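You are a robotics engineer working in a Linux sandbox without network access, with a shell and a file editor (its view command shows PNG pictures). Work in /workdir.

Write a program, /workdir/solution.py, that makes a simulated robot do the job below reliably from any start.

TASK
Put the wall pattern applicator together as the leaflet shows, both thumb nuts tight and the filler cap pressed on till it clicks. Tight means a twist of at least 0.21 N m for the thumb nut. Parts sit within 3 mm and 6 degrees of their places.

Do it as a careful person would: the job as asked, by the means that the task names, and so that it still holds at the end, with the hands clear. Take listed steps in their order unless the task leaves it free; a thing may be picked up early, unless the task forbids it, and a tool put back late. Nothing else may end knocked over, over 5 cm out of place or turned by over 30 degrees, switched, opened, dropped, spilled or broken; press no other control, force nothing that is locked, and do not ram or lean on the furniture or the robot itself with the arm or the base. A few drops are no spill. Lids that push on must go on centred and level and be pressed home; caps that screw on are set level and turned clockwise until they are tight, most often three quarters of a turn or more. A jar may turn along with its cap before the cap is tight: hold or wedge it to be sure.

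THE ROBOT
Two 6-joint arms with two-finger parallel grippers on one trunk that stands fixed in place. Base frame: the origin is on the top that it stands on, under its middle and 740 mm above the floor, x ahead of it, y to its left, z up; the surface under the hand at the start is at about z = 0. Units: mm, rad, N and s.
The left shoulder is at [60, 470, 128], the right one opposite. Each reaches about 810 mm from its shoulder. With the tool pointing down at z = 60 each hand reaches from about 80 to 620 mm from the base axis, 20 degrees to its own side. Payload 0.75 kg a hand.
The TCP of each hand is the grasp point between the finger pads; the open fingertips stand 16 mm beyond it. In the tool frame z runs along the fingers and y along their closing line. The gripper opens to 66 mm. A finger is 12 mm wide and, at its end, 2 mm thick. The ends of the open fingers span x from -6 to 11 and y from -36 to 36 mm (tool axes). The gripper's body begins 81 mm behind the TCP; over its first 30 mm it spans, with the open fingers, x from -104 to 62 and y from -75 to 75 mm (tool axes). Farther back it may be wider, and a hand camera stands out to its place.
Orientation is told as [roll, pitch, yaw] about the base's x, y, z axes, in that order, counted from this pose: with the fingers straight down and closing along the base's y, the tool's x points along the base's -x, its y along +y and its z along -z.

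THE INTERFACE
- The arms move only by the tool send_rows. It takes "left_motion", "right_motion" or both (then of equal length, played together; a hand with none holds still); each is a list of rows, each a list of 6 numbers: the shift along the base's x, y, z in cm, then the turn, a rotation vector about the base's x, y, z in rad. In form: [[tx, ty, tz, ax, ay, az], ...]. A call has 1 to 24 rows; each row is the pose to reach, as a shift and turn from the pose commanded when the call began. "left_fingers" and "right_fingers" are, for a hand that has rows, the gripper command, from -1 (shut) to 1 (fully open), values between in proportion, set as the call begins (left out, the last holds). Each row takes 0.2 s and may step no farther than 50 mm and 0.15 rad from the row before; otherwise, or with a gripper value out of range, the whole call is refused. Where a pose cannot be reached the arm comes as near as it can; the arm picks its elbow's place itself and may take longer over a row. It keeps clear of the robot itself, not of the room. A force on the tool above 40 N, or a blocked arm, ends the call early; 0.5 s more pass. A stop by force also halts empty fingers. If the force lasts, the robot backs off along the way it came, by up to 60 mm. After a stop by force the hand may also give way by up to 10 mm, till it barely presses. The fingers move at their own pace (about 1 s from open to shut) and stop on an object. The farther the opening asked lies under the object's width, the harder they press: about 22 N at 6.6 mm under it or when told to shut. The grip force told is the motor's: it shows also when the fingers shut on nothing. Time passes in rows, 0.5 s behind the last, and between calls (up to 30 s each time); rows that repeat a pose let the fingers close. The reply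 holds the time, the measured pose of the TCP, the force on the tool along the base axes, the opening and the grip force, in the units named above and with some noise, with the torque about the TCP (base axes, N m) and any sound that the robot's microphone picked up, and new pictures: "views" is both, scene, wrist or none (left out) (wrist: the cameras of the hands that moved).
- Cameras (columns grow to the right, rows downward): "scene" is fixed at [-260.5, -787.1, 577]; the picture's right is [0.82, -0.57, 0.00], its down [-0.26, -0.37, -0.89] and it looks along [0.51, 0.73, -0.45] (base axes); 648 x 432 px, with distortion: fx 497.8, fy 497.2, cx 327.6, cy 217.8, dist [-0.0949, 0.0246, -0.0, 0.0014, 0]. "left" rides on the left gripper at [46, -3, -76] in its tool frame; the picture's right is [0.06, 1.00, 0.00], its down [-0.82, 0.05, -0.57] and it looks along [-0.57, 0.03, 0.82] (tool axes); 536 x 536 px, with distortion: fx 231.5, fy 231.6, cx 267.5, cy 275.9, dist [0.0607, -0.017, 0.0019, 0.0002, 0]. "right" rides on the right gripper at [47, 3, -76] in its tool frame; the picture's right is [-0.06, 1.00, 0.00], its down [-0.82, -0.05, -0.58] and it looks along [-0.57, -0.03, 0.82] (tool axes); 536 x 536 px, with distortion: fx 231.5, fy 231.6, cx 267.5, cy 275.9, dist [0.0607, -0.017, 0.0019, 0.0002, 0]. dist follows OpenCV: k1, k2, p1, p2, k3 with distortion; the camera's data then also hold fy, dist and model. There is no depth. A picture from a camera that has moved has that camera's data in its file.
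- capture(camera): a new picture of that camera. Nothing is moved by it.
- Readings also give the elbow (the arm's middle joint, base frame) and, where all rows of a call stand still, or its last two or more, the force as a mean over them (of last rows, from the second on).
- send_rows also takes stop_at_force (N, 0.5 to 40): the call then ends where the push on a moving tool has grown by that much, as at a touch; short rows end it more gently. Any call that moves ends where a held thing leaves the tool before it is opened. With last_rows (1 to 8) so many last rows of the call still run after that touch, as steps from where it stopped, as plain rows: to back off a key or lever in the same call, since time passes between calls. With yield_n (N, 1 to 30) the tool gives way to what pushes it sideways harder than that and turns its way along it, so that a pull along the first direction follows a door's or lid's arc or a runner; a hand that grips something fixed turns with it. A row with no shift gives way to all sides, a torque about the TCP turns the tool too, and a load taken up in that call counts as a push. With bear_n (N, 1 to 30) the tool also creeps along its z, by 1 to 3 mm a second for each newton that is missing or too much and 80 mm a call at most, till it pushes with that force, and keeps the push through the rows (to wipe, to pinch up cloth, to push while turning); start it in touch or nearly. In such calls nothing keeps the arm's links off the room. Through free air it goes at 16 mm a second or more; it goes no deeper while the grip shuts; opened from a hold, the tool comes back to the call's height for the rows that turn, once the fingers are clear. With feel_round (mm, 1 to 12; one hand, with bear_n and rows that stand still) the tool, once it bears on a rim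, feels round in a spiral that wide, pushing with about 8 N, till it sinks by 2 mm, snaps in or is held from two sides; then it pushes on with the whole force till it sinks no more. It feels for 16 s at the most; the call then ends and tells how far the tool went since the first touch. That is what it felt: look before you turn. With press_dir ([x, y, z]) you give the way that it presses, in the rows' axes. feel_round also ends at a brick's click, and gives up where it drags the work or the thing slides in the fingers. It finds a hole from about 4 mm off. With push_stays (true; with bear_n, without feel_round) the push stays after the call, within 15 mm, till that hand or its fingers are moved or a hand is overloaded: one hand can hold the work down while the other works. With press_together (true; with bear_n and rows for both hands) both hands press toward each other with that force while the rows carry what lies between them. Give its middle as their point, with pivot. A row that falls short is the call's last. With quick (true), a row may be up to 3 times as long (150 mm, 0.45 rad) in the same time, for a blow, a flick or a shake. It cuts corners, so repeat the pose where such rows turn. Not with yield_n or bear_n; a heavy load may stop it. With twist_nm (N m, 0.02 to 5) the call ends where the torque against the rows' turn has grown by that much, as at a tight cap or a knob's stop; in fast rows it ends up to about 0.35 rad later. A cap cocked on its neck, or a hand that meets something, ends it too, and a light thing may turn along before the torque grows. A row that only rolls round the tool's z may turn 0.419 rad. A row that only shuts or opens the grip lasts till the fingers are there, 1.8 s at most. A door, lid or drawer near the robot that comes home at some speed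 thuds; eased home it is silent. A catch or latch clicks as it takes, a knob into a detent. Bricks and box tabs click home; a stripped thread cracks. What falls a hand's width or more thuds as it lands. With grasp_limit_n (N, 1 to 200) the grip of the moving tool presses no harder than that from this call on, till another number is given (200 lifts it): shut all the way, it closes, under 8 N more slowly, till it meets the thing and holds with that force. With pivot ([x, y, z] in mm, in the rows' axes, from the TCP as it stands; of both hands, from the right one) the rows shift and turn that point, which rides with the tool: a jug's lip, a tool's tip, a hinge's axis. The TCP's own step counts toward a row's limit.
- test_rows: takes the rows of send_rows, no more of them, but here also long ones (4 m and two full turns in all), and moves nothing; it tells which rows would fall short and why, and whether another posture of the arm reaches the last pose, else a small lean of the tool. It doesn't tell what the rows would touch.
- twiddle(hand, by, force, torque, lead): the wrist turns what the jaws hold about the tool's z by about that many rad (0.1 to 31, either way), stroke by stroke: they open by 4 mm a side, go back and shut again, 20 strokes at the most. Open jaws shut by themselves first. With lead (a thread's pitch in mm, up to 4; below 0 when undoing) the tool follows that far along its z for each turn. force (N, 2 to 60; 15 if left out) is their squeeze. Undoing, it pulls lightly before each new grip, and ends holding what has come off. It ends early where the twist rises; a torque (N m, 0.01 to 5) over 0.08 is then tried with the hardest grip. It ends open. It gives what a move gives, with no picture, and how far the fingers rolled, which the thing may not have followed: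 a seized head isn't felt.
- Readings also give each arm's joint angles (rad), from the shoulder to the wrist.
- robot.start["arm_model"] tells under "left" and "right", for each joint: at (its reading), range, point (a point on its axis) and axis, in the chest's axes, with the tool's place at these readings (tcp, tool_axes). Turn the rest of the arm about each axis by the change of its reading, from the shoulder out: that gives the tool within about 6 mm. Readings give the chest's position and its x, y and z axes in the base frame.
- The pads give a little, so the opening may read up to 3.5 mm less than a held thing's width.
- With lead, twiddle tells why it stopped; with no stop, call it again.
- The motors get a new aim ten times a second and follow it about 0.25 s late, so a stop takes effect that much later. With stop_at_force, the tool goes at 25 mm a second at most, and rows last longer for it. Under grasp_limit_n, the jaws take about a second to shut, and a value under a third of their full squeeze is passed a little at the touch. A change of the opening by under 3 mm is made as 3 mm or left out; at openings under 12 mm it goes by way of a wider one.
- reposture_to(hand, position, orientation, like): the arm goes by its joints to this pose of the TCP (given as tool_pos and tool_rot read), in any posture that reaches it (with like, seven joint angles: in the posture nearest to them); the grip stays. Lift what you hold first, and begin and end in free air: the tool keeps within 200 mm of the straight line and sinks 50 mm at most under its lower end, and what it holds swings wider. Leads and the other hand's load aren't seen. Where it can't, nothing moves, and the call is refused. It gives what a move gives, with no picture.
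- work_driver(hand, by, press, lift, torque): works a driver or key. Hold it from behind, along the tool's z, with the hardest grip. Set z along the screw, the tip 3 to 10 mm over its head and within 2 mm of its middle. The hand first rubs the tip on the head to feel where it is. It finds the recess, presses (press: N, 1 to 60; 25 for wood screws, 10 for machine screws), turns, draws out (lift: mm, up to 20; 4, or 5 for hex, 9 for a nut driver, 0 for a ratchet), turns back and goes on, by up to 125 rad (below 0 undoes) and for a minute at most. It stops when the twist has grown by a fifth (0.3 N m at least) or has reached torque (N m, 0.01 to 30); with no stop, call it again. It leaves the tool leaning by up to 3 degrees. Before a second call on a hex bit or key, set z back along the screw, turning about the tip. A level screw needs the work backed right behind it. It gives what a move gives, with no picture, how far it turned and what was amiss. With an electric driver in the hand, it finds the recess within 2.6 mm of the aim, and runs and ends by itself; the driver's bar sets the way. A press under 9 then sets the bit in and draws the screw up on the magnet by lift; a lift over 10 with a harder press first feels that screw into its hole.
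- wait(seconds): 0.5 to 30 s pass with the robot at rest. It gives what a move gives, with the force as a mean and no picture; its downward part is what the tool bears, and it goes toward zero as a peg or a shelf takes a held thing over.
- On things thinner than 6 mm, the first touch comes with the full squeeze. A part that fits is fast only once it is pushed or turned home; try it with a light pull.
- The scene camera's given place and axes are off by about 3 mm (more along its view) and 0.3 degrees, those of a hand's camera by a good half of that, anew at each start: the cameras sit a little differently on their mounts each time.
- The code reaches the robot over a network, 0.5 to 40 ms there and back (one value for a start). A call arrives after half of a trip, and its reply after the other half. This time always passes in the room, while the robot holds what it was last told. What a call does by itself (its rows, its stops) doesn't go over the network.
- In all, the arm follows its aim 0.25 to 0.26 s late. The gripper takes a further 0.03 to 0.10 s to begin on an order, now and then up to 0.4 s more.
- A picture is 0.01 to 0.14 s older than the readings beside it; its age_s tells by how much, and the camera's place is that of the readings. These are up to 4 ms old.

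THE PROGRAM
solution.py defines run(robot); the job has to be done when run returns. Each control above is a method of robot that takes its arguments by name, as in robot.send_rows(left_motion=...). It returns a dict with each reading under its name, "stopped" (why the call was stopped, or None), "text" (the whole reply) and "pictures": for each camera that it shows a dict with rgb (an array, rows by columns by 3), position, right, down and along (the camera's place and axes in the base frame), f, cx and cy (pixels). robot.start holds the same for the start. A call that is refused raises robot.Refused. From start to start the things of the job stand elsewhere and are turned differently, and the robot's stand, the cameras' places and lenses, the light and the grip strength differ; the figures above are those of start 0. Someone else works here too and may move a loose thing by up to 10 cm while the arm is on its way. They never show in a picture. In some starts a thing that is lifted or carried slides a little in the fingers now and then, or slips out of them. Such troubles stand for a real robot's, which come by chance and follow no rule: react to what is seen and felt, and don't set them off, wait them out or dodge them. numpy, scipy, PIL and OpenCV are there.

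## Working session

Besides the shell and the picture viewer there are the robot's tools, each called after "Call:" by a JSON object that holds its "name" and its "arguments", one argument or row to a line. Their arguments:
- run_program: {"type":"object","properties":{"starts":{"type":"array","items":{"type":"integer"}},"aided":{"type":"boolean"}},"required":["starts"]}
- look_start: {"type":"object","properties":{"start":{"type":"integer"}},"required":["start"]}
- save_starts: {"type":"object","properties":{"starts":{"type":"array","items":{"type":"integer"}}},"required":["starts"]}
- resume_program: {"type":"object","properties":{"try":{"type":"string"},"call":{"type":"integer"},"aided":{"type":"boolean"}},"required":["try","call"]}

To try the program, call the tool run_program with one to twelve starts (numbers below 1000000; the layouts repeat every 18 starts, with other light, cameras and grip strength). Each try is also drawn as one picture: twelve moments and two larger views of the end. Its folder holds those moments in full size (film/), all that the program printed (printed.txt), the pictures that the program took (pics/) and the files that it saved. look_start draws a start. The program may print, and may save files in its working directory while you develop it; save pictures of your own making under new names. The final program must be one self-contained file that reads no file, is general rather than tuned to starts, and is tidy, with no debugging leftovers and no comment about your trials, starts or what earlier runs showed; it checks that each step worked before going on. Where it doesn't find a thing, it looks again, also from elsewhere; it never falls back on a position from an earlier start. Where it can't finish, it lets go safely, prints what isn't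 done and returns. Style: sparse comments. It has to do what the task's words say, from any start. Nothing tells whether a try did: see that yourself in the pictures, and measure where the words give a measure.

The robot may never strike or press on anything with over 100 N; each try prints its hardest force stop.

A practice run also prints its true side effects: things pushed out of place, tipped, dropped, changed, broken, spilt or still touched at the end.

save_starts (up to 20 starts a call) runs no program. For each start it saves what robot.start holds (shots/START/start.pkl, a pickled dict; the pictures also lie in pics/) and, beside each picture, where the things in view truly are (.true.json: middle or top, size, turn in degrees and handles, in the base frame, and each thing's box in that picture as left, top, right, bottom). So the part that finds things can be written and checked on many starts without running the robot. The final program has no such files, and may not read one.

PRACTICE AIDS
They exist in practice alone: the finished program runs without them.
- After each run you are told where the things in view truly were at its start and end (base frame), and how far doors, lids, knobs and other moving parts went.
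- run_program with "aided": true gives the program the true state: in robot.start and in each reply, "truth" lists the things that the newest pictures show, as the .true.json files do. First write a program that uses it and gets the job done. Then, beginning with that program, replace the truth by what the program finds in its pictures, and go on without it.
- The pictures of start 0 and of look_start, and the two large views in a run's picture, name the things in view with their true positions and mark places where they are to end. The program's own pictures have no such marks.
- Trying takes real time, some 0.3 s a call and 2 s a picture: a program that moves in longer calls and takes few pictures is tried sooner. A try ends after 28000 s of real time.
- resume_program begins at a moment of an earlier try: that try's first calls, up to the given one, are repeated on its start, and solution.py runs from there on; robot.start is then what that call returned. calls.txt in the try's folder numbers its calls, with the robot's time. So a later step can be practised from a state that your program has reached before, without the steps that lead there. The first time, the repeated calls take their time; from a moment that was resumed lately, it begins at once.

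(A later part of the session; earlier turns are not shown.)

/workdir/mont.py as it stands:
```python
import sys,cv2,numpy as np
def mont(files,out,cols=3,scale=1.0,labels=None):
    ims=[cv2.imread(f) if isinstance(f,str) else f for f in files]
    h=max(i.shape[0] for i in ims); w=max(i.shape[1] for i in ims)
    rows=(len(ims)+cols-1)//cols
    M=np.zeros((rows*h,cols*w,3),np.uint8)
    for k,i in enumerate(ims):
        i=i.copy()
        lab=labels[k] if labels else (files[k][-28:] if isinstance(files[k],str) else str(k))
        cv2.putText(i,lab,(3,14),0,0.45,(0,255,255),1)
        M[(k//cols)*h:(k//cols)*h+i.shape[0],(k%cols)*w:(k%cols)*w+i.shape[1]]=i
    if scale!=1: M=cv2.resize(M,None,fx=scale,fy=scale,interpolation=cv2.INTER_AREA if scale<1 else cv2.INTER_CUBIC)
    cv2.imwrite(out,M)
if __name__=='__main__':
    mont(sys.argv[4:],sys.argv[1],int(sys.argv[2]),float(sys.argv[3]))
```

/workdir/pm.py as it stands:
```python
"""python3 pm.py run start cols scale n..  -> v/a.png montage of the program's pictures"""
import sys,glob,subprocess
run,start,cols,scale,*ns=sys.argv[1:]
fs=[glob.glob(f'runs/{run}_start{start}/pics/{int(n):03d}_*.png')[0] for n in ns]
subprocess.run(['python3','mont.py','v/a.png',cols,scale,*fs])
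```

Call:
{"name": "run_program", "arguments": {
  "starts": [5010,5011,5012,5013,5014,5015,5016,5017,5018,5019]
}}

```text
start 5010: the program ran to its end; ended at 1527 s after 776 calls; force stops 0; side effects: none; picture: runs/046_start5010/film.png
truly, at the start (base frame, mm): bearing block middle [184.0, -252.0, 13.0], turned 96.0 degrees; bearing block middle [231.0, -230.0, 13.0], turned 175.0 degrees; bearing block middle [143.0, -279.0, 13.0], turned 14.0 degrees; bearing block middle [323.0, -238.0, 13.0], turned -48.0 degrees; bearing block middle [223.0, -271.0, 13.0], turned 42.0 degrees; bearing block middle [475.0, -140.0, 13.0], turned 113.0 degrees; pattern roller middle [301.0, 325.0, 40.0], turned -90.0 degrees; sponge roller middle [391.0, 325.0, 40.0], turned -90.0 degrees; scoop roller middle [211.0, 325.0, 40.0], turned -90.0 degrees; keeper bar middle [95.0, 124.0, 5.0], turned 133.0 degrees; keeper bar middle [72.0, -205.0, 5.0], turned 72.0 degrees; paint wiper middle [578.0, -166.0, 5.0], turned 103.0 degrees; thumb nut middle [332.0, -172.0, 8.0], turned -57.0 degrees; thumb nut middle [365.0, -440.0, 8.0], turned 163.0 degrees; filler cap middle [111.0, -9.0, 8.0], turned 16.0 degrees; applicator frame middle [337.0, 30.0, 48.0], turned -90.0 degrees
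truly, at the end (base frame, mm): bearing block middle [214.0, 137.0, 57.0], turned 90.0 degrees; bearing block middle [265.0, 136.0, 57.0], turned -90.0 degrees; bearing block middle [213.0, -78.0, 57.0], turned -90.0 degrees; bearing block middle [265.0, -78.0, 57.0], turned -90.0 degrees; pattern roller middle [214.0, 31.0, 61.0], turned -90.0 degrees; sponge roller middle [265.0, 30.0, 61.0], turned -90.0 degrees; scoop roller middle [318.0, 29.0, 61.0], turned -90.0 degrees; keeper bar middle [265.0, 136.0, 75.0], turned -90.0 degrees; keeper bar middle [265.0, -78.0, 75.0], turned -89.0 degrees; paint wiper middle [352.0, 30.0, 63.0], turned 90.0 degrees; thumb nut middle [239.0, 137.0, 88.0], turned 46.0 degrees; thumb nut middle [239.0, -77.0, 88.0], turned -134.0 degrees; filler cap middle [385.0, -21.0, 64.0], turned -93.0 degrees; concealed hinge middle [232.0, -543.0, 26.0], turned -90.0 degrees; concealed hinge middle [232.0, -637.0, 26.0], turned -90.0 degrees; hinge damper middle [350.0, -590.0, 11.0], turned -90.0 degrees
Trying the bearing block again: it is not where it was

start 5011: the program ran to its end; ended at 1462 s after 741 calls; force stops 0; side effects: none; picture: runs/046_start5011/film.png
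truly, at the start (base frame, mm): bearing block middle [253.0, -86.0, 13.0], turned 177.0 degrees; bearing block middle [115.0, 42.0, 13.0], turned -134.0 degrees; bearing block middle [132.0, 176.0, 13.0], turned 97.0 degrees; bearing block middle [459.0, -34.0, 13.0], turned -96.0 degrees; bearing block middle [115.0, -5.0, 13.0], turned -57.0 degrees; bearing block middle [57.0, 150.0, 13.0], turned -20.0 degrees; pattern roller middle [300.0, 425.0, 40.0], turned -90.0 degrees; sponge roller middle [390.0, 425.0, 40.0], turned -90.0 degrees; scoop roller middle [210.0, 425.0, 40.0], turned -90.0 degrees; keeper bar middle [80.0, -85.0, 5.0], turned -103.0 degrees; keeper bar middle [105.0, -215.0, 5.0], turned 173.0 degrees; paint wiper middle [360.0, -207.0, 5.0], turned -88.0 degrees; thumb nut middle [608.0, -14.0, 8.0], turned 52.0 degrees; thumb nut middle [262.0, -234.0, 8.0], turned 12.0 degrees; filler cap middle [236.0, -145.0, 8.0], turned -99.0 degrees; applicator frame middle [337.0, 130.0, 48.0], turned -90.0 degrees
truly, at the end (base frame, mm): bearing block middle [316.0, 22.0, 57.0], turned 90.0 degrees; bearing block middle [317.0, 237.0, 57.0], turned 90.0 degrees; bearing block middle [264.0, 22.0, 57.0], turned 90.0 degrees; bearing block middle [264.0, 236.0, 57.0], turned 90.0 degrees; pattern roller middle [212.0, 129.0, 61.0], turned -90.0 degrees; sponge roller middle [264.0, 129.0, 61.0], turned -90.0 degrees; scoop roller middle [316.0, 129.0, 61.0], turned -90.0 degrees; keeper bar middle [265.0, 236.0, 75.0], turned -90.0 degrees; keeper bar middle [265.0, 23.0, 75.0], turned 90.0 degrees; paint wiper middle [350.0, 130.0, 63.0], turned -90.0 degrees; thumb nut middle [238.0, 237.0, 88.0], turned -174.0 degrees; thumb nut middle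 [238.0, 23.0, 88.0], turned -50.0 degrees; filler cap middle [384.0, 80.0, 64.0], turned -129.0 degrees; concealed hinge middle [233.0, -537.0, 26.0], turned -90.0 degrees; concealed hinge middle [233.0, -443.0, 26.0], turned -90.0 degrees; hinge damper middle [350.0, -550.0, 11.0], turned -90.0 degrees
Trying the thumb nut again: it slipped out of the fingers

start 5012: the program ran to its end; ended at 1966 s after 1009 calls; force stops 0; side effects: none; picture: runs/046_start5012/film.png
truly, at the start (base frame, mm): bearing block middle [397.0, -332.0, 13.0], turned 156.0 degrees; bearing block middle [357.0, -106.0, 13.0], turned -115.0 degrees; bearing block middle [290.0, -168.0, 13.0], turned 59.0 degrees; bearing block middle [65.0, -243.0, 13.0], turned 143.0 degrees; bearing block middle [294.0, -350.0, 13.0], turned 91.0 degrees; bearing block middle [337.0, -384.0, 13.0], turned -109.0 degrees; pattern roller middle [350.0, 375.0, 40.0], turned -90.0 degrees; sponge roller middle [440.0, 375.0, 40.0], turned -90.0 degrees; scoop roller middle [260.0, 375.0, 40.0], turned -90.0 degrees; keeper bar middle [121.0, -90.0, 5.0], turned -79.0 degrees; keeper bar middle [325.0, -254.0, 11.0], turned 72.0 degrees; paint wiper middle [561.0, -281.0, 5.0], turned -111.0 degrees; thumb nut middle [384.0, -173.0, 8.0], turned 37.0 degrees; thumb nut middle [142.0, -160.0, 8.0], turned -98.0 degrees; filler cap middle [202.0, -212.0, 8.0], turned -52.0 degrees; applicator frame middle [387.0, 80.0, 48.0], turned -90.0 degrees
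truly, at the end (base frame, mm): bearing block middle [262.0, 186.0, 57.0], turned -90.0 degrees; bearing block middle [315.0, -28.0, 57.0], turned 90.0 degrees; bearing block middle [263.0, -28.0, 57.0], turned -90.0 degrees; pattern roller middle [263.0, 79.0, 61.0], turned -90.0 degrees; sponge roller middle [315.0, 80.0, 61.0], turned -90.0 degrees; scoop roller middle [366.0, 80.0, 61.0], turned 90.0 degrees; keeper bar middle [314.0, 186.0, 75.0], turned 91.0 degrees; keeper bar middle [315.0, -28.0, 75.0], turned 91.0 degrees; paint wiper middle [401.0, 79.0, 63.0], turned -90.0 degrees; thumb nut middle [288.0, 187.0, 88.0], turned 91.0 degrees; thumb nut middle [288.0, -27.0, 88.0], turned 164.0 degrees; concealed hinge middle [283.0, -587.0, 26.0], turned -90.0 degrees; concealed hinge middle [283.0, -493.0, 26.0], turned -90.0 degrees; hinge damper middle [400.0, -540.0, 11.0], turned -90.0 degrees; hinge damper middle [400.0, -600.0, 11.0], turned -90.0 degrees; arm cover middle [465.0, -540.0, 7.0], turned -90.0 degrees
Trying the bearing block again: it is not where it was
Trying the wiper again: it is not all the way down
Trying the wiper again: it is not all the way down
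Trying the wiper again: it slipped out of the fingers
Trying the wiper again: it is not all the way down
Trying the keeper bar again: it slipped out of the fingers

start 5013: the program ran to its end; ended at 1331 s after 691 calls; force stops 0; side effects: none; picture: runs/046_start5013/film.png
truly, at the start (base frame, mm): bearing block middle [83.0, -38.0, 13.0], turned -145.0 degrees; bearing block middle [329.0, -416.0, 13.0], turned 113.0 degrees; bearing block middle [4.0, -313.0, 13.0], turned -132.0 degrees; bearing block middle [202.0, -244.0, 13.0], turned 3.0 degrees; bearing block middle [130.0, -44.0, 13.0], turned 37.0 degrees; bearing block middle [104.0, -86.0, 13.0], turned -11.0 degrees; pattern roller middle [301.0, 225.0, 40.0], turned -90.0 degrees; sponge roller middle [391.0, 225.0, 40.0], turned -90.0 degrees; scoop roller middle [211.0, 225.0, 40.0], turned -90.0 degrees; keeper bar middle [60.0, -261.0, 5.0], turned 77.0 degrees; keeper bar middle [349.0, -511.0, 5.0], turned -6.0 degrees; paint wiper middle [478.0, -314.0, 5.0], turned 98.0 degrees; thumb nut middle [331.0, -259.0, 8.0], turned -84.0 degrees; thumb nut middle [252.0, -409.0, 8.0], turned -74.0 degrees; filler cap middle [279.0, -288.0, 8.0], turned 69.0 degrees; concealed hinge middle [232.0, -643.0, 26.0], turned -90.0 degrees
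truly, at the end (base frame, mm): bearing block middle [265.0, 37.0, 57.0], turned -90.0 degrees; bearing block middle [317.0, -176.0, 57.0], turned -90.0 degrees; bearing block middle [317.0, 38.0, 57.0], turned 90.0 degrees; bearing block middle [213.0, 37.0, 57.0], turned -90.0 degrees; pattern roller middle [213.0, -70.0, 61.0], turned -90.0 degrees; sponge roller middle [265.0, -70.0, 61.0], turned -90.0 degrees; scoop roller middle [316.0, -69.0, 61.0], turned -90.0 degrees; keeper bar middle [265.0, 37.0, 75.0], turned 90.0 degrees; keeper bar middle [265.0, -177.0, 75.0], turned 90.0 degrees; paint wiper middle [350.0, -70.0, 63.0], turned 90.0 degrees; thumb nut middle [239.0, 38.0, 88.0], turned -30.0 degrees; thumb nut middle [239.0, -176.0, 88.0], turned -57.0 degrees; filler cap middle [385.0, -119.0, 64.0], turned 48.0 degrees; concealed hinge middle [232.0, -643.0, 26.0], turned -90.0 degrees; hinge damper middle [350.0, -690.0, 11.0], turned -90.0 degrees; concealed hinge middle [232.0, -737.0, 26.0], turned -90.0 degrees
Trying the bearing block again: it is not where it was

start 5014: the program ran to its end; ended at 1680 s after 853 calls; force stops 0; side effects: none; picture: runs/046_start5014/film.png
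truly, at the start (base frame, mm): bearing block middle [105.0, -278.0, 13.0], turned 50.0 degrees; bearing block middle [163.0, 30.0, 13.0], turned -74.0 degrees; bearing block middle [351.0, -174.0, 13.0], turned 80.0 degrees; bearing block middle [329.0, -122.0, 13.0], turned -37.0 degrees; bearing block middle [245.0, -267.0, 13.0], turned -179.0 degrees; bearing block middle [272.0, -188.0, 13.0], turned -38.0 degrees; pattern roller middle [350.0, 375.0, 40.0], turned -90.0 degrees; sponge roller middle [440.0, 375.0, 40.0], turned -90.0 degrees; scoop roller middle [260.0, 375.0, 40.0], turned -90.0 degrees; keeper bar middle [389.0, -383.0, 5.0], turned 164.0 degrees; keeper bar middle [159.0, -128.0, 5.0], turned -40.0 degrees; paint wiper middle [461.0, -210.0, 28.0], turned -90.0 degrees; thumb nut middle [275.0, -99.0, 8.0], turned -136.0 degrees; thumb nut middle [628.0, -205.0, 8.0], turned 89.0 degrees; filler cap middle [170.0, -259.0, 8.0], turned 0.0 degrees; applicator frame middle [387.0, 80.0, 48.0], turned -90.0 degrees
truly, at the end (base frame, mm): pattern roller middle [263.0, 81.0, 61.0], turned -90.0 degrees; sponge roller middle [315.0, 81.0, 61.0], turned -90.0 degrees; scoop roller middle [367.0, 80.0, 61.0], turned -90.0 degrees; keeper bar middle [315.0, -27.0, 75.0], turned 90.0 degrees; keeper bar middle [315.0, 187.0, 75.0], turned 90.0 degrees; paint wiper middle [400.0, 81.0, 63.0], turned -90.0 degrees; thumb nut middle [289.0, 188.0, 88.0], turned -147.0 degrees; thumb nut middle [289.0, -26.0, 88.0], turned 138.0 degrees; filler cap middle [435.0, 30.0, 64.0], turned -119.0 degrees; concealed hinge middle [283.0, -587.0, 26.0], turned -90.0 degrees; concealed hinge middle [283.0, -493.0, 26.0], turned -90.0 degrees; hinge damper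 middle [400.0, -540.0, 11.0], turned -90.0 degrees; hinge damper middle [400.0, -600.0, 11.0], turned -90.0 degrees; arm cover middle [465.0, -540.0, 7.0], turned -90.0 degrees; arm cover middle [465.0, -600.0, 7.0], turned -90.0 degrees; spice cupboard door middle [400.0, -860.0, 18.0], turned -90.0 degrees
Trying the bearing block again: it is not where it was
Trying the bearing block again: it slipped out of the fingers

start 5015: the program ran to its end; ended at 2467 s after 1150 calls; force stops 0; side effects: none; picture: runs/046_start5015/film.png
truly, at the start (base frame, mm): bearing block middle [66.0, -117.0, 13.0], turned 105.0 degrees; bearing block middle [567.0, -101.0, 13.0], turned -112.0 degrees; bearing block middle [100.0, -294.0, 13.0], turned -92.0 degrees; bearing block middle [477.0, -85.0, 13.0], turned -16.0 degrees; bearing block middle [71.0, -238.0, 13.0], turned -75.0 degrees; bearing block middle [293.0, -146.0, 13.0], turned 11.0 degrees; pattern roller middle [301.0, 425.0, 40.0], turned -90.0 degrees; sponge roller middle [391.0, 425.0, 40.0], turned -90.0 degrees; scoop roller middle [211.0, 425.0, 40.0], turned -90.0 degrees; keeper bar middle [290.0, -230.0, 11.0], turned -53.0 degrees; keeper bar middle [266.0, -342.0, 5.0], turned -100.0 degrees; paint wiper middle [411.0, -160.0, 28.0], turned -90.0 degrees; thumb nut middle [194.0, -74.0, 8.0], turned -141.0 degrees; thumb nut middle [332.0, -31.0, 8.0], turned -133.0 degrees; filler cap middle [263.0, -87.0, 8.0], turned -73.0 degrees; applicator frame middle [337.0, 130.0, 48.0], turned -90.0 degrees
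truly, at the end (base frame, mm): bearing block middle [213.0, 236.0, 57.0], turned -90.0 degrees; bearing block middle [317.0, 22.0, 57.0], turned 90.0 degrees; bearing block middle [-44.0, -283.0, 10.0], turned -49.0 degrees; bearing block middle [316.0, 236.0, 57.0], turned 90.0 degrees; bearing block middle [265.0, 22.0, 57.0], turned -90.0 degrees; bearing block middle [265.0, 236.0, 57.0], turned 90.0 degrees; pattern roller middle [301.0, 425.0, 40.0], turned -90.0 degrees; sponge roller middle [391.0, 425.0, 40.0], turned -90.0 degrees; scoop roller middle [211.0, 425.0, 40.0], turned -90.0 degrees; keeper bar middle [290.0, -230.0, 11.0], turned -53.0 degrees; keeper bar middle [266.0, -342.0, 5.0], turned -100.0 degrees; paint wiper middle [411.0, -160.0, 28.0], turned -90.0 degrees; thumb nut middle [194.0, -74.0, 8.0], turned -141.0 degrees; thumb nut middle [332.0, -31.0, 8.0], turned -133.0 degrees; filler cap middle [263.0, -87.0, 8.0], turned -73.0 degrees; concealed hinge middle [232.0, -537.0, 26.0], turned -90.0 degrees
Trying the bearing block again: it is not where it was
Trying the bearing block again: it slipped out of the fingers
Trying the bearing block again: it is not where it was
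Trying the bearing block again: it is not where it was
Trying the bearing block again: it is not where it was
Trying the bearing block again: the grip missed
Trying the bearing block again: it slipped out of the fingers
Trying the bearing block again: it is not where it was
Trying the bearing block again: it is not where it was
Trying the bearing block again: it is not where it was
Trying the bearing block again: it is not where it was
Trying the bearing block again: it is nowhere to be seen
Trying the bearing block again: the fingers do not get down to it
Trying the bearing block again: it is not where it was
Trying the bearing block again: it is not where it was
Trying the bearing block again: it is not where it was
Stopped: it is nowhere to be seen. Not done: bearing block, sponge roller, pattern roller, scoop roller, wiper, keeper bar, keeper bar, thumb nut, thumb nut, filler cap

start 5016: the program ran to its end; ended at 1696 s after 815 calls; force stops 0; side effects: none; picture: runs/046_start5016/film.png
truly, at the start (base frame, mm): bearing block middle [252.0, -97.0, 13.0], turned 17.0 degrees; bearing block middle [298.0, -135.0, 13.0], turned 96.0 degrees; bearing block middle [138.0, 77.0, 13.0], turned 14.0 degrees; bearing block middle [605.0, -172.0, 13.0], turned 177.0 degrees; bearing block middle [84.0, 6.0, 13.0], turned -38.0 degrees; bearing block middle [123.0, -78.0, 13.0], turned -67.0 degrees; pattern roller middle [351.0, 375.0, 40.0], turned -90.0 degrees; sponge roller middle [441.0, 375.0, 40.0], turned -90.0 degrees; scoop roller middle [261.0, 375.0, 40.0], turned -90.0 degrees; keeper bar middle [230.0, -232.0, 5.0], turned 99.0 degrees; keeper bar middle [215.0, -335.0, 10.0], turned -98.0 degrees; paint wiper middle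 [461.0, -210.0, 28.0], turned -90.0 degrees; thumb nut middle [219.0, -154.0, 8.0], turned -42.0 degrees; thumb nut middle [329.0, -361.0, 8.0], turned -123.0 degrees; filler cap middle [359.0, -128.0, 8.0], turned -159.0 degrees; applicator frame middle [387.0, 80.0, 48.0], turned -90.0 degrees
truly, at the end (base frame, mm): bearing block middle [367.0, -27.0, 57.0], turned 91.0 degrees; bearing block middle [263.0, -28.0, 57.0], turned -90.0 degrees; bearing block middle [264.0, 186.0, 57.0], turned 90.0 degrees; bearing block middle [315.0, -28.0, 57.0], turned -90.0 degrees; pattern roller middle [264.0, 79.0, 61.0], turned -90.0 degrees; sponge roller middle [315.0, 80.0, 61.0], turned -90.0 degrees; scoop roller middle [367.0, 79.0, 61.0], turned -90.0 degrees; keeper bar middle [315.0, 186.0, 75.0], turned -90.0 degrees; keeper bar middle [315.0, -27.0, 75.0], turned -89.0 degrees; paint wiper middle [400.0, 79.0, 63.0], turned -90.0 degrees; thumb nut middle [289.0, 187.0, 88.0], turned 74.0 degrees; thumb nut middle [289.0, -27.0, 88.0], turned -151.0 degrees; filler cap middle [435.0, 30.0, 64.0], turned -178.0 degrees; concealed hinge middle [282.0, -587.0, 26.0], turned -90.0 degrees; concealed hinge middle [282.0, -493.0, 26.0], turned -90.0 degrees; hinge damper middle [400.0, -540.0, 11.0], turned -90.0 degrees
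Trying the bearing block again: it is not where it was

start 5017: the program ran to its end; ended at 1544 s after 776 calls; force stops 0; side effects: none; picture: runs/046_start5017/film.png
truly, at the start (base frame, mm): bearing block middle [173.0, 83.0, 13.0], turned 30.0 degrees; bearing block middle [121.0, 85.0, 13.0], turned 72.0 degrees; bearing block middle [521.0, -156.0, 13.0], turned 121.0 degrees; bearing block middle [277.0, -422.0, 13.0], turned -63.0 degrees; bearing block middle [352.0, -395.0, 13.0], turned 37.0 degrees; bearing block middle [170.0, -323.0, 13.0], turned 50.0 degrees; pattern roller middle [351.0, 375.0, 40.0], turned -90.0 degrees; sponge roller middle [441.0, 375.0, 40.0], turned -90.0 degrees; scoop roller middle [261.0, 375.0, 40.0], turned -90.0 degrees; keeper bar middle [183.0, -187.0, 5.0], turned -60.0 degrees; keeper bar middle [283.0, -316.0, 5.0], turned 175.0 degrees; paint wiper middle [399.0, -183.0, 5.0], turned 83.0 degrees; thumb nut middle [326.0, -199.0, 8.0], turned 179.0 degrees; thumb nut middle [609.0, -171.0, 8.0], turned -86.0 degrees; filler cap middle [444.0, -378.0, 8.0], turned 49.0 degrees; applicator frame middle [387.0, 80.0, 48.0], turned -90.0 degrees
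truly, at the end (base frame, mm): bearing block middle [315.0, 187.0, 57.0], turned 90.0 degrees; bearing block middle [263.0, 188.0, 57.0], turned -90.0 degrees; bearing block middle [367.0, -26.0, 57.0], turned -90.0 degrees; pattern roller middle [263.0, 80.0, 61.0], turned -90.0 degrees; sponge roller middle [315.0, 80.0, 61.0], turned -90.0 degrees; scoop roller middle [367.0, 80.0, 61.0], turned -90.0 degrees; keeper bar middle [316.0, 187.0, 75.0], turned 90.0 degrees; keeper bar middle [315.0, -26.0, 75.0], turned 90.0 degrees; paint wiper middle [400.0, 79.0, 63.0], turned -90.0 degrees; thumb nut middle [290.0, 188.0, 88.0], turned 179.0 degrees; thumb nut middle [289.0, -26.0, 88.0], turned -62.0 degrees; filler cap middle [435.0, 30.0, 64.0], turned 79.0 degrees; concealed hinge middle [282.0, -587.0, 26.0], turned -90.0 degrees; concealed hinge middle [282.0, -493.0, 26.0], turned -90.0 degrees; hinge damper middle [400.0, -540.0, 11.0], turned -90.0 degrees; hinge damper middle [400.0, -600.0, 11.0], turned -90.0 degrees

start 5018: the program ran to its end; ended at 1341 s after 704 calls; force stops 0; side effects: none; picture: runs/046_start5018/film.png
truly, at the start (base frame, mm): bearing block middle [130.0, -15.0, 13.0], turned 92.0 degrees; bearing block middle [179.0, -215.0, 13.0], turned 106.0 degrees; bearing block middle [182.0, -116.0, 13.0], turned 71.0 degrees; bearing block middle [235.0, -372.0, 13.0], turned -179.0 degrees; bearing block middle [319.0, -158.0, 13.0], turned -175.0 degrees; bearing block middle [196.0, -318.0, 13.0], turned 169.0 degrees; pattern roller middle [351.0, 375.0, 40.0], turned -90.0 degrees; sponge roller middle [441.0, 375.0, 40.0], turned -90.0 degrees; scoop roller middle [261.0, 375.0, 40.0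], turned -90.0 degrees; keeper bar middle [373.0, -377.0, 9.0], turned 175.0 degrees; keeper bar middle [607.0, -205.0, 5.0], turned 171.0 degrees; paint wiper middle [461.0, -210.0, 28.0], turned -90.0 degrees; thumb nut middle [86.0, -188.0, 8.0], turned 72.0 degrees; thumb nut middle [285.0, -111.0, 8.0], turned 0.0 degrees; filler cap middle [313.0, -217.0, 8.0], turned -106.0 degrees; applicator frame middle [387.0, 80.0, 48.0], turned -90.0 degrees
truly, at the end (base frame, mm): bearing block middle [367.0, 187.0, 57.0], turned 90.0 degrees; bearing block middle [366.0, -27.0, 57.0], turned 90.0 degrees; bearing block middle [315.0, 187.0, 57.0], turned -90.0 degrees; bearing block middle [262.0, -27.0, 57.0], turned 90.0 degrees; bearing block middle [263.0, 187.0, 57.0], turned -90.0 degrees; pattern roller middle [262.0, 81.0, 61.0], turned -90.0 degrees; sponge roller middle [314.0, 79.0, 61.0], turned -90.0 degrees; scoop roller middle [366.0, 79.0, 61.0], turned -90.0 degrees; keeper bar middle [315.0, -28.0, 75.0], turned 90.0 degrees; keeper bar middle [315.0, 186.0, 75.0], turned -90.0 degrees; paint wiper middle [400.0, 80.0, 63.0], turned -90.0 degrees; thumb nut middle [289.0, 187.0, 88.0], turned -4.0 degrees; filler cap middle [435.0, 29.0, 64.0], turned -155.0 degrees; concealed hinge middle [282.0, -587.0, 26.0], turned -90.0 degrees; concealed hinge middle [282.0, -493.0, 26.0], turned -90.0 degrees; hinge damper middle [400.0, -540.0, 11.0], turned -90.0 degrees

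start 5019: the program ran to its end; ended at 1452 s after 743 calls; force stops 0; side effects: none; picture: runs/046_start5019/film.png
truly, at the start (base frame, mm): bearing block middle [554.0, -106.0, 13.0], turned -49.0 degrees; bearing block middle [142.0, 112.0, 13.0], turned 179.0 degrees; bearing block middle [391.0, -207.0, 13.0], turned 109.0 degrees; bearing block middle [378.0, -453.0, 13.0], turned -135.0 degrees; bearing block middle [328.0, -90.0, 13.0], turned -56.0 degrees; pattern roller middle [350.0, 375.0, 40.0], turned -90.0 degrees; sponge roller middle [440.0, 375.0, 40.0], turned -90.0 degrees; scoop roller middle [260.0, 375.0, 40.0], turned -90.0 degrees; keeper bar middle [381.0, -395.0, 5.0], turned 78.0 degrees; keeper bar middle [143.0, -325.0, 5.0], turned -134.0 degrees; paint wiper middle [461.0, -210.0, 28.0], turned -90.0 degrees; thumb nut middle [105.0, 12.0, 8.0], turned 90.0 degrees; thumb nut middle [260.0, -83.0, 8.0], turned -172.0 degrees; filler cap middle [383.0, -151.0, 8.0], turned -28.0 degrees; applicator frame middle [387.0, 80.0, 48.0], turned -90.0 degrees; concealed hinge middle [283.0, -493.0, 26.0], turned -90.0 degrees
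truly, at the end (base frame, mm): bearing block middle [367.0, 186.0, 57.0], turned -90.0 degrees; bearing block middle [315.0, 187.0, 57.0], turned 90.0 degrees; bearing block middle [263.0, 186.0, 57.0], turned 90.0 degrees; pattern roller middle [263.0, 80.0, 61.0], turned -90.0 degrees; sponge roller middle [315.0, 79.0, 61.0], turned -90.0 degrees; scoop roller middle [366.0, 79.0, 61.0], turned 90.0 degrees; keeper bar middle [315.0, -28.0, 75.0], turned 90.0 degrees; keeper bar middle [315.0, 186.0, 75.0], turned -90.0 degrees; paint wiper middle [401.0, 80.0, 63.0], turned -90.0 degrees; thumb nut middle [289.0, 187.0, 88.0], turned -40.0 degrees; filler cap middle [435.0, 30.0, 64.0], turned -58.0 degrees; concealed hinge middle [283.0, -587.0, 26.0], turned -90.0 degrees; concealed hinge middle [283.0, -493.0, 26.0], turned -90.0 degrees; hinge damper middle [400.0, -540.0, 11.0], turned -90.0 degrees; hinge damper middle [400.0, -600.0, 11.0], turned -90.0 degrees; arm cover middle [465.0, -540.0, 7.0], turned -90.0 degrees
Trying the scoop roller again: it slipped out of the fingers
```

```bash
cd /workdir
for s in 5012 5018 5019 5015; do echo $s; ls runs/046_start$s/pics | grep png | tr '\n' ' '; echo; done
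```

```text
5012
000_left.png 000_right.png 000_scene.png 006_left.png 009_left.png 011_left.png 013_left.png 016_left.png 018_left.png 020_left.png 023_left.png 025_left.png 029_right.png 031_right.png 034_right.png 036_right.png 038_right.png 041_right.png 043_right.png 045_right.png 048_right.png 052_left.png 054_left.png 057_left.png 059_left.png 062_left.png 064_left.png 067_left.png 071_right.png 073_right.png 076_right.png 078_right.png 081_right.png 083_right.png 086_right.png 093_right.png 095_right.png 1024_right.png 1026_right.png 1028_right.png 1043_right.png 1054_right.png 1068_right.png 109_right.png 124_left.png 126_left.png 140_left.png 151_left.png 154_right.png 157_right.png 161_right.png 164_right.png 167_right.png 171_right.png 173_right.png 185_right.png 200_left.png 202_left.png 215_left.png 228_left.png 231_right.png 233_right.png 245_right.png 260_left.png 262_left.png 275_left.png 286_left.png 289_right.png 291_right.png 303_right.png 314_right.png 316_right.png 319_right.png 330_right.png 342_right.png 344_right.png 346_right.png 357_right.png 369_right.png 374_left.png 377_left.png 388_left.png 401_left.png 403_left.png 405_left.png 416_left.png 428_left.png 430_left.png 432_left.png 445_left.png 459_left.png 463_right.png 465_right.png 486_right.png 488_left.png 490_left.png 504_left.png 508_right.png 523_left.png 525_left.png 527_left.png 533_left.png 535_left.png 546_left.png 549_right.png 567_left.png 569_left.png 571_left.png 575_left.png 577_left.png 579_left.png 581_left.png 583_left.png 585_left.png 601_left.png 612_left.png 614_left.png 616_left.png 618_left.png 620_left.png 622_left.png 637_left.png 640_left.png 644_left.png 647_left.png 649_left.png 653_left.png 655_left.png 658_left.png 670_left.png 673_right.png 675_right.png 693_right.png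 695_left.png 697_left.png 716_right.png 719_right.png 721_right.png 728_left.png 730_left.png 743_left.png 746_right.png 764_left.png 766_left.png 768_left.png 770_left.png 784_left.png 798_left.png 801_right.png 803_right.png 816_right.png 818_right.png 821_right.png 824_right.png 826_right.png 838_right.png 855_right.png 857_right.png 859_right.png 871_right.png 885_left.png 887_left.png 898_left.png 946_left.png 950_right.png 952_right.png 964_right.png 
5018
000_left.png 000_right.png 000_scene.png 006_left.png 009_left.png 011_left.png 014_left.png 016_left.png 018_left.png 021_left.png 023_left.png 025_left.png 029_right.png 031_right.png 034_right.png 036_right.png 038_right.png 041_right.png 043_right.png 045_right.png 048_right.png 052_left.png 054_left.png 057_left.png 059_left.png 062_left.png 064_left.png 067_left.png 071_right.png 073_right.png 076_right.png 078_right.png 081_right.png 083_right.png 086_right.png 093_left.png 095_left.png 108_left.png 121_left.png 126_right.png 128_right.png 142_right.png 157_left.png 159_left.png 172_left.png 184_left.png 189_right.png 191_right.png 202_right.png 216_left.png 218_left.png 231_left.png 242_left.png 246_right.png 248_right.png 259_right.png 270_right.png 272_right.png 274_right.png 286_right.png 297_right.png 299_right.png 301_right.png 314_right.png 325_right.png 331_left.png 333_left.png 344_left.png 356_left.png 358_left.png 360_left.png 372_left.png 388_left.png 390_left.png 392_left.png 403_left.png 419_left.png 425_right.png 427_right.png 438_right.png 440_left.png 457_right.png 459_right.png 461_right.png 463_right.png 476_right.png 490_left.png 492_left.png 503_left.png 518_left.png 522_right.png 524_right.png 541_right.png 554_right.png 556_right.png 558_right.png 569_right.png 584_left.png 586_left.png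 597_left.png 646_left.png 651_right.png 653_right.png 664_right.png 717_right.png 719_right.png 721_right.png 732_right.png 743_right.png 756_right.png 
5019
000_left.png 000_right.png 000_scene.png 005_left.png 007_left.png 010_left.png 012_left.png 014_left.png 017_left.png 019_left.png 021_left.png 024_left.png 027_right.png 030_right.png 032_right.png 034_right.png 037_right.png 039_right.png 041_right.png 044_right.png 046_right.png 050_left.png 052_left.png 055_left.png 057_left.png 060_left.png 062_left.png 065_left.png 069_right.png 071_right.png 074_right.png 076_right.png 079_right.png 081_right.png 084_right.png 091_left.png 093_left.png 107_left.png 119_left.png 123_right.png 125_right.png 137_right.png 151_left.png 153_left.png 167_left.png 180_left.png 185_right.png 187_right.png 203_right.png 217_left.png 219_left.png 231_left.png 241_left.png 245_right.png 247_right.png 258_right.png 270_right.png 272_right.png 274_right.png 287_right.png 297_right.png 299_right.png 311_right.png 323_right.png 325_right.png 327_right.png 339_right.png 354_right.png 359_left.png 361_left.png 372_left.png 387_left.png 389_left.png 391_left.png 402_left.png 418_left.png 420_left.png 422_left.png 437_left.png 439_left.png 442_left.png 446_left.png 448_left.png 462_left.png 475_left.png 479_right.png 481_right.png 493_right.png 495_left.png 509_right.png 511_right.png 513_right.png 515_right.png 528_right.png 541_left.png 543_left.png 556_left.png 569_left.png 573_right.png 575_right.png 586_right.png 599_right.png 605_left.png 607_left.png 618_left.png 671_left.png 675_right.png 678_right.png 689_right.png 755_right.png 757_right.png 759_right.png 771_right.png 781_right.png 795_right.png 
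5015
000_left.png 000_right.png 000_scene.png 005_left.png 007_left.png 010_left.png 012_left.png 014_left.png 017_left.png 019_left.png 021_left.png 024_left.png 027_right.png 030_right.png 032_right.png 035_right.png 037_right.png 039_right.png 042_right.png 044_right.png 046_right.png 051_left.png 053_left.png 056_left.png 058_left.png 061_left.png 063_left.png 066_left.png 070_right.png 072_right.png 075_right.png 077_right.png 080_right.png 082_right.png 085_right.png 092_right.png 094_right.png 1001_right.png 1003_right.png 1008_right.png 1011_right.png 1015_right.png 1020_left.png 1022_left.png 1024_left.png 1026_left.png 1028_left.png 1030_left.png 1032_left.png 1034_left.png 1036_left.png 1039_right.png 1041_right.png 1043_right.png 1045_right.png 1047_right.png 1049_right.png 1052_right.png 1054_right.png 1056_right.png 1059_right.png 1061_right.png 1064_right.png 1066_right.png 1083_right.png 1085_right.png 1089_right.png 108_right.png 1091_right.png 1094_right.png 1098_right.png 1100_right.png 1103_right.png 1105_right.png 1109_right.png 1112_right.png 1116_right.png 1121_left.png 1123_left.png 1125_left.png 1127_left.png 1129_left.png 1131_left.png 1133_left.png 1135_left.png 1137_left.png 1140_right.png 1142_right.png 1144_right.png 1146_right.png 1148_right.png 1150_right.png 1152_right.png 1154_right.png 1156_right.png 1160_left.png 1162_left.png 1169_right.png 1172_right.png 1176_right.png 1181_left.png 1183_left.png 1185_left.png 1187_left.png 1189_left.png 1191_left.png 1193_left.png 1195_left.png 1197_left.png 1200_right.png 1202_right.png 1204_right.png 1206_right.png 1208_right.png 1210_right.png 1212_right.png 1214_right.png 1216_right.png 122_left.png 124_left.png 133_right.png 135_right.png 139_right.png 145_left.png 147_left.png 164_left.png 175_left.png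 177_left.png 189_left.png 199_left.png 204_right.png 206_right.png 218_right.png 237_left.png 239_left.png 251_left.png 263_left.png 266_right.png 268_right.png 281_right.png 295_left.png 297_left.png 315_left.png 326_left.png 329_right.png 331_right.png 348_right.png 362_left.png 364_left.png 377_left.png 387_left.png 391_right.png 393_right.png 405_right.png 418_right.png 421_right.png 423_right.png 437_right.png 439_right.png 443_right.png 447_left.png 449_left.png 451_left.png 453_left.png 455_left.png 457_left.png 459_left.png 461_left.png 463_left.png 467_right.png 469_right.png 471_right.png 473_right.png 475_right.png 477_right.png 479_right.png 481_right.png 483_right.png 488_left.png 490_left.png 495_right.png 497_right.png 501_right.png 503_right.png 507_right.png 510_right.png 514_right.png 519_left.png 521_left.png 523_left.png 525_left.png 527_left.png 529_left.png 531_left.png 533_left.png 535_left.png 538_right.png 540_right.png 542_right.png 544_right.png 546_right.png 548_right.png 550_right.png 552_right.png 554_right.png 559_right.png 561_right.png 565_right.png 569_right.png 573_right.png 577_left.png 579_left.png 581_left.png 583_left.png 585_left.png 587_left.png 589_left.png 591_left.png 593_left.png 596_right.png 599_right.png 601_right.png 603_right.png 605_right.png 607_right.png 609_right.png 611_right.png 613_right.png 616_left.png 618_left.png 626_right.png 628_right.png 631_right.png 635_left.png 637_left.png 639_left.png 641_left.png 643_left.png 645_left.png 647_left.png 649_left.png 651_left.png 655_right.png 657_right.png 659_right.png 661_right.png 663_right.png 665_right.png 667_right.png 669_right.png 671_right.png 674_left.png 676_left.png 696_right.png 698_right.png 701_right.png 703_right.png 705_right.png 720_right.png 723_right.png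 727_right.png 732_left.png 734_left.png 736_left.png 738_left.png 740_left.png 742_left.png 744_left.png 746_left.png 749_left.png 752_right.png 754_right.png 756_right.png 758_right.png 760_right.png 762_right.png 764_right.png 766_right.png 768_right.png 772_left.png 774_left.png 783_right.png 786_right.png 790_right.png 795_left.png 797_left.png 799_left.png 801_left.png 803_left.png 805_left.png 807_left.png 809_left.png 811_left.png 814_right.png 816_right.png 818_right.png 820_right.png 823_right.png 825_right.png 827_right.png 829_right.png 831_right.png 834_left.png 836_left.png 843_right.png 845_right.png 848_right.png 853_left.png 855_left.png 857_left.png 859_left.png 861_left.png 863_left.png 865_left.png 867_left.png 869_left.png 872_right.png 874_right.png 876_right.png 878_right.png 880_right.png 882_right.png 884_right.png 886_right.png 888_right.png 892_right.png 894_right.png 900_right.png 902_right.png 905_right.png 909_left.png 911_left.png 913_left.png 915_left.png 917_left.png 919_left.png 921_left.png 923_left.png 925_left.png 928_right.png 930_right.png 932_right.png 934_right.png 936_right.png 938_right.png 940_right.png 942_right.png 944_right.png 949_right.png 951_right.png 956_right.png 959_right.png 963_right.png 968_left.png 970_left.png 972_left.png 974_left.png 976_left.png 978_left.png 980_left.png 982_left.png 984_left.png 987_right.png 989_right.png 991_right.png 993_right.png 995_right.png 997_right.png 999_right.png 
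```

View /workdir/runs/046_start5015/film.png

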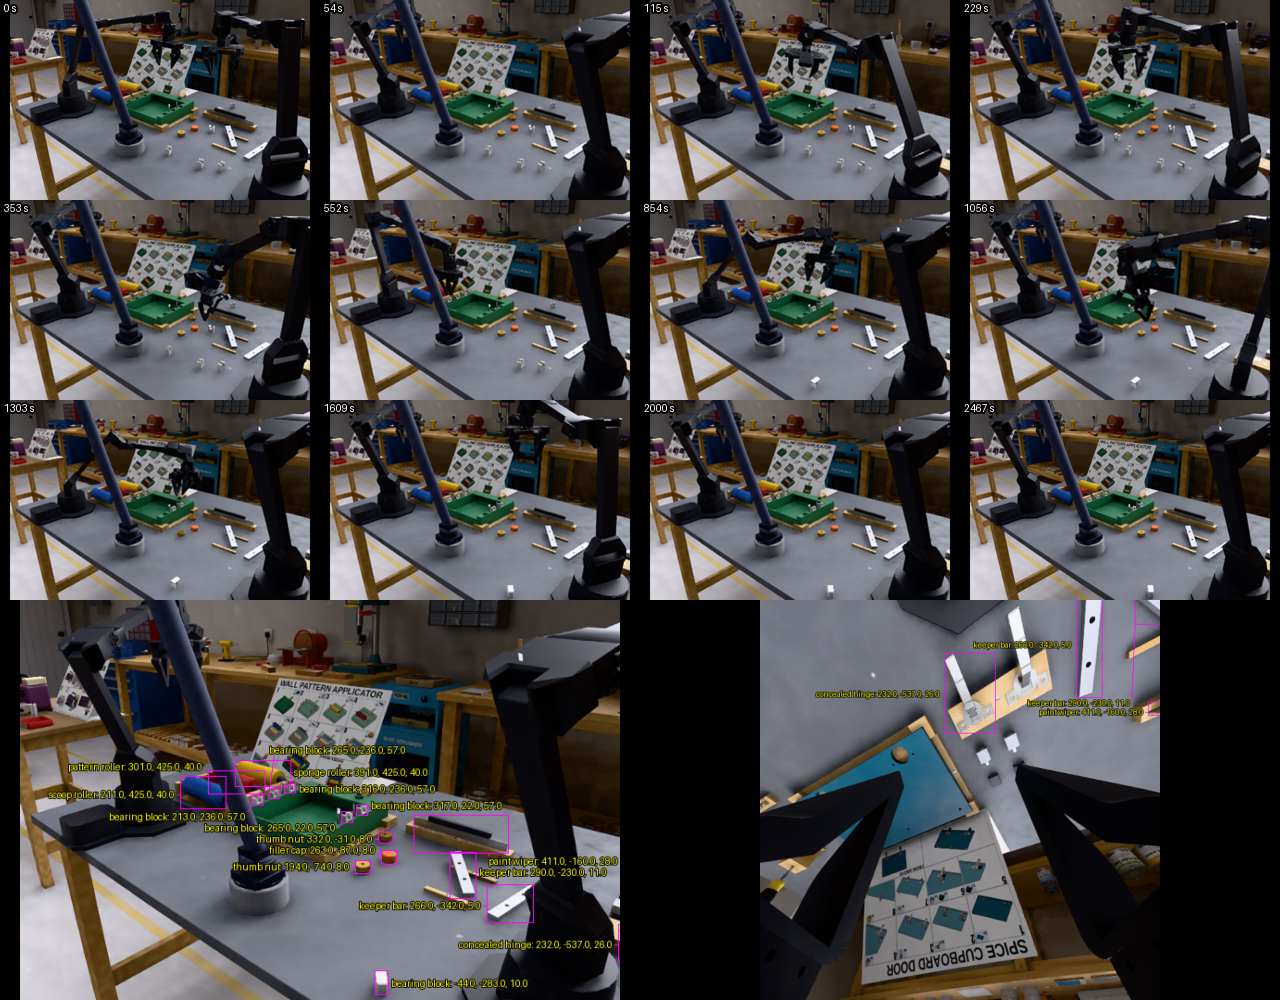

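```bash
cd /workdir && wc -l p/*.py && grep -n "^class \|^def \|    def " solution.py | sed 's/(.*//' | awk '{printf "%s %s; ", $1, $NF}' | fold -w 4000; python3 pm.py 046 5015 4 0.6 418 421 423 437 439 443 696 698 701 703 705 720 723 727 900 902
```

```text
   142 p/0_base.py
   225 p/1_arm.py
   347 p/2_view.py
   111 p/3_parts.py
    99 p/4_calib.py
   218 p/5_plan.py
   183 p/6_find.py
   421 p/7_job.py
   474 p/7_job2.py
    17 p/8_run.py
  2237 total
24:class Trouble; 30:def shift; 36:def turn; 42:def exp; 48:def log; 52:def inv; 59:def apply; 63:def placed; 70:def apart; 89:def shoulder; 93:def forward; 100:def inverse; 114:def levers; 121:def sound; 127:def ordinary; 133:def sag; 139:def friction; 150:def way_out; 158:class Arm:; 161: __init__; 173: read; 188: tool; 193: solve; 201: reaches; 205: aim; 209: send; 231: rebase; 235: play; 246: relax; 249: follow; 265: paced; 275: straight; 279: way; 286: line; 289: arc; 292: swing; 295: reposture; 306: step; 311: slide; 315: meets; 319: lower; 326: align; 342: withdraw; 347: roll; 352: tighten; 358: spring; 363: grip; 366: look; 372:def hull; 378:def cuboid; 382:def moved; 387:def hidden; 398:def clearance; 402:class Shape:; 405: __init__; 410: edges; 414: line; 421: outline; 425: rectangle; 428: circle; 433: box; 445: barrel; 459: middle; 463: radius; 466: seen_from; 499:def finger_solids; 504:def finger_corners; 509:def finger_shape; 526:def camera_pose; 533:class View:; 536: __init__; 544: update; 549: pixels; 559: ground; 567: image; 571: free; 581: sample; 585: shows; 590: contrast; 601: tints; 618: tints_at; 625:def trace; 639:def match; 659:def fit; 689:def search; 712:def best_fit; 724:def frame_shape; 753:def block_shape; 769:def roller_shape; 782:def wiper_shape; 789:def stand_shape; 798:def bar_shape; 806:def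 nut_shape; 815:def cap_shape; 830:def heading; 835:def outward; 840:def around_shoulder; 846:def viewpoint; 856:def find_mount; 868:def frame_outline; 885:def sight_frame; 905:def calibrate; 909: pose; 912: misfit; 937:def holds; 944:class Kind:; 947: __init__; 961: settled; 964: grounded; 969: stances; 979:def roller; 1010:class Part:; 1011: __init__; 1017: middle; 1021: foot; 1026: crosswise; 1037: meets; 1041: could_rest; 1043: gaps; 1057:def surroundings; 1068:def trunk; 1077:def body; 1085:def guard; 1093:def hand; 1106:def room; 1121:def passable; 1125:def table_under; 1130:def workable; 1134:def strain; 1150:class Overview:; 1153: __init__; 1158: layer; 1171: covered; 1182: peaks; 1202: clutter; 1218:def evidence; 1223:def nearest; 1227: worth; 1233:def recognise; 1247:def candidates; 1257:def tumbled; 1267:def tinted; 1275:def askew; 1288:def measure; 1295: fitted; 1298: explained; 1346:def rest_pose; 1350:def misfits; 1357:class Job:; 1358: __init__; 1367: known; 1370: holder; 1374: work; 1378: things; 1381: blinds; 1388: survey; 1396: prepare; 1435: take_stock; 1443: proposals; 1457: assign; 1468: spot; 1474: rated; 1502: seek; 1526: aloft; 1537: gap; 1546: route; 1551: clear; 1555: straight; 1582: park; 1587: travel; 1597: effort; 1604: moves; 1611: roomy; 1617: takes; 1625: straight_in; 1638: some; 1641: places; 1655: relay; 1657: usable; 1661: landed; 1689: meeting; 1710: snatch; 1719: plan; 1736: overlook; 1749: sight; 1756: masked; 1787: doubt; 1791: descend; 1795: lag; 1808: pick; 1837: see_load; 1859: see_frame; 1864: release; 1871: let_down; 1883: put_down; 1892: hand_over; 1914: fetch; 1951: line_up; 1965: witness; 1986: insert; 1990: entered; 2014: rub; 2021: sink; 2024: height; 2037: screw_down; 2061: regrip; 2084: press_home; 2107: locate; 2135: seat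; 2150: mount; 2166: empty_hands; 2179: set_aside; 2197:def run; 
```

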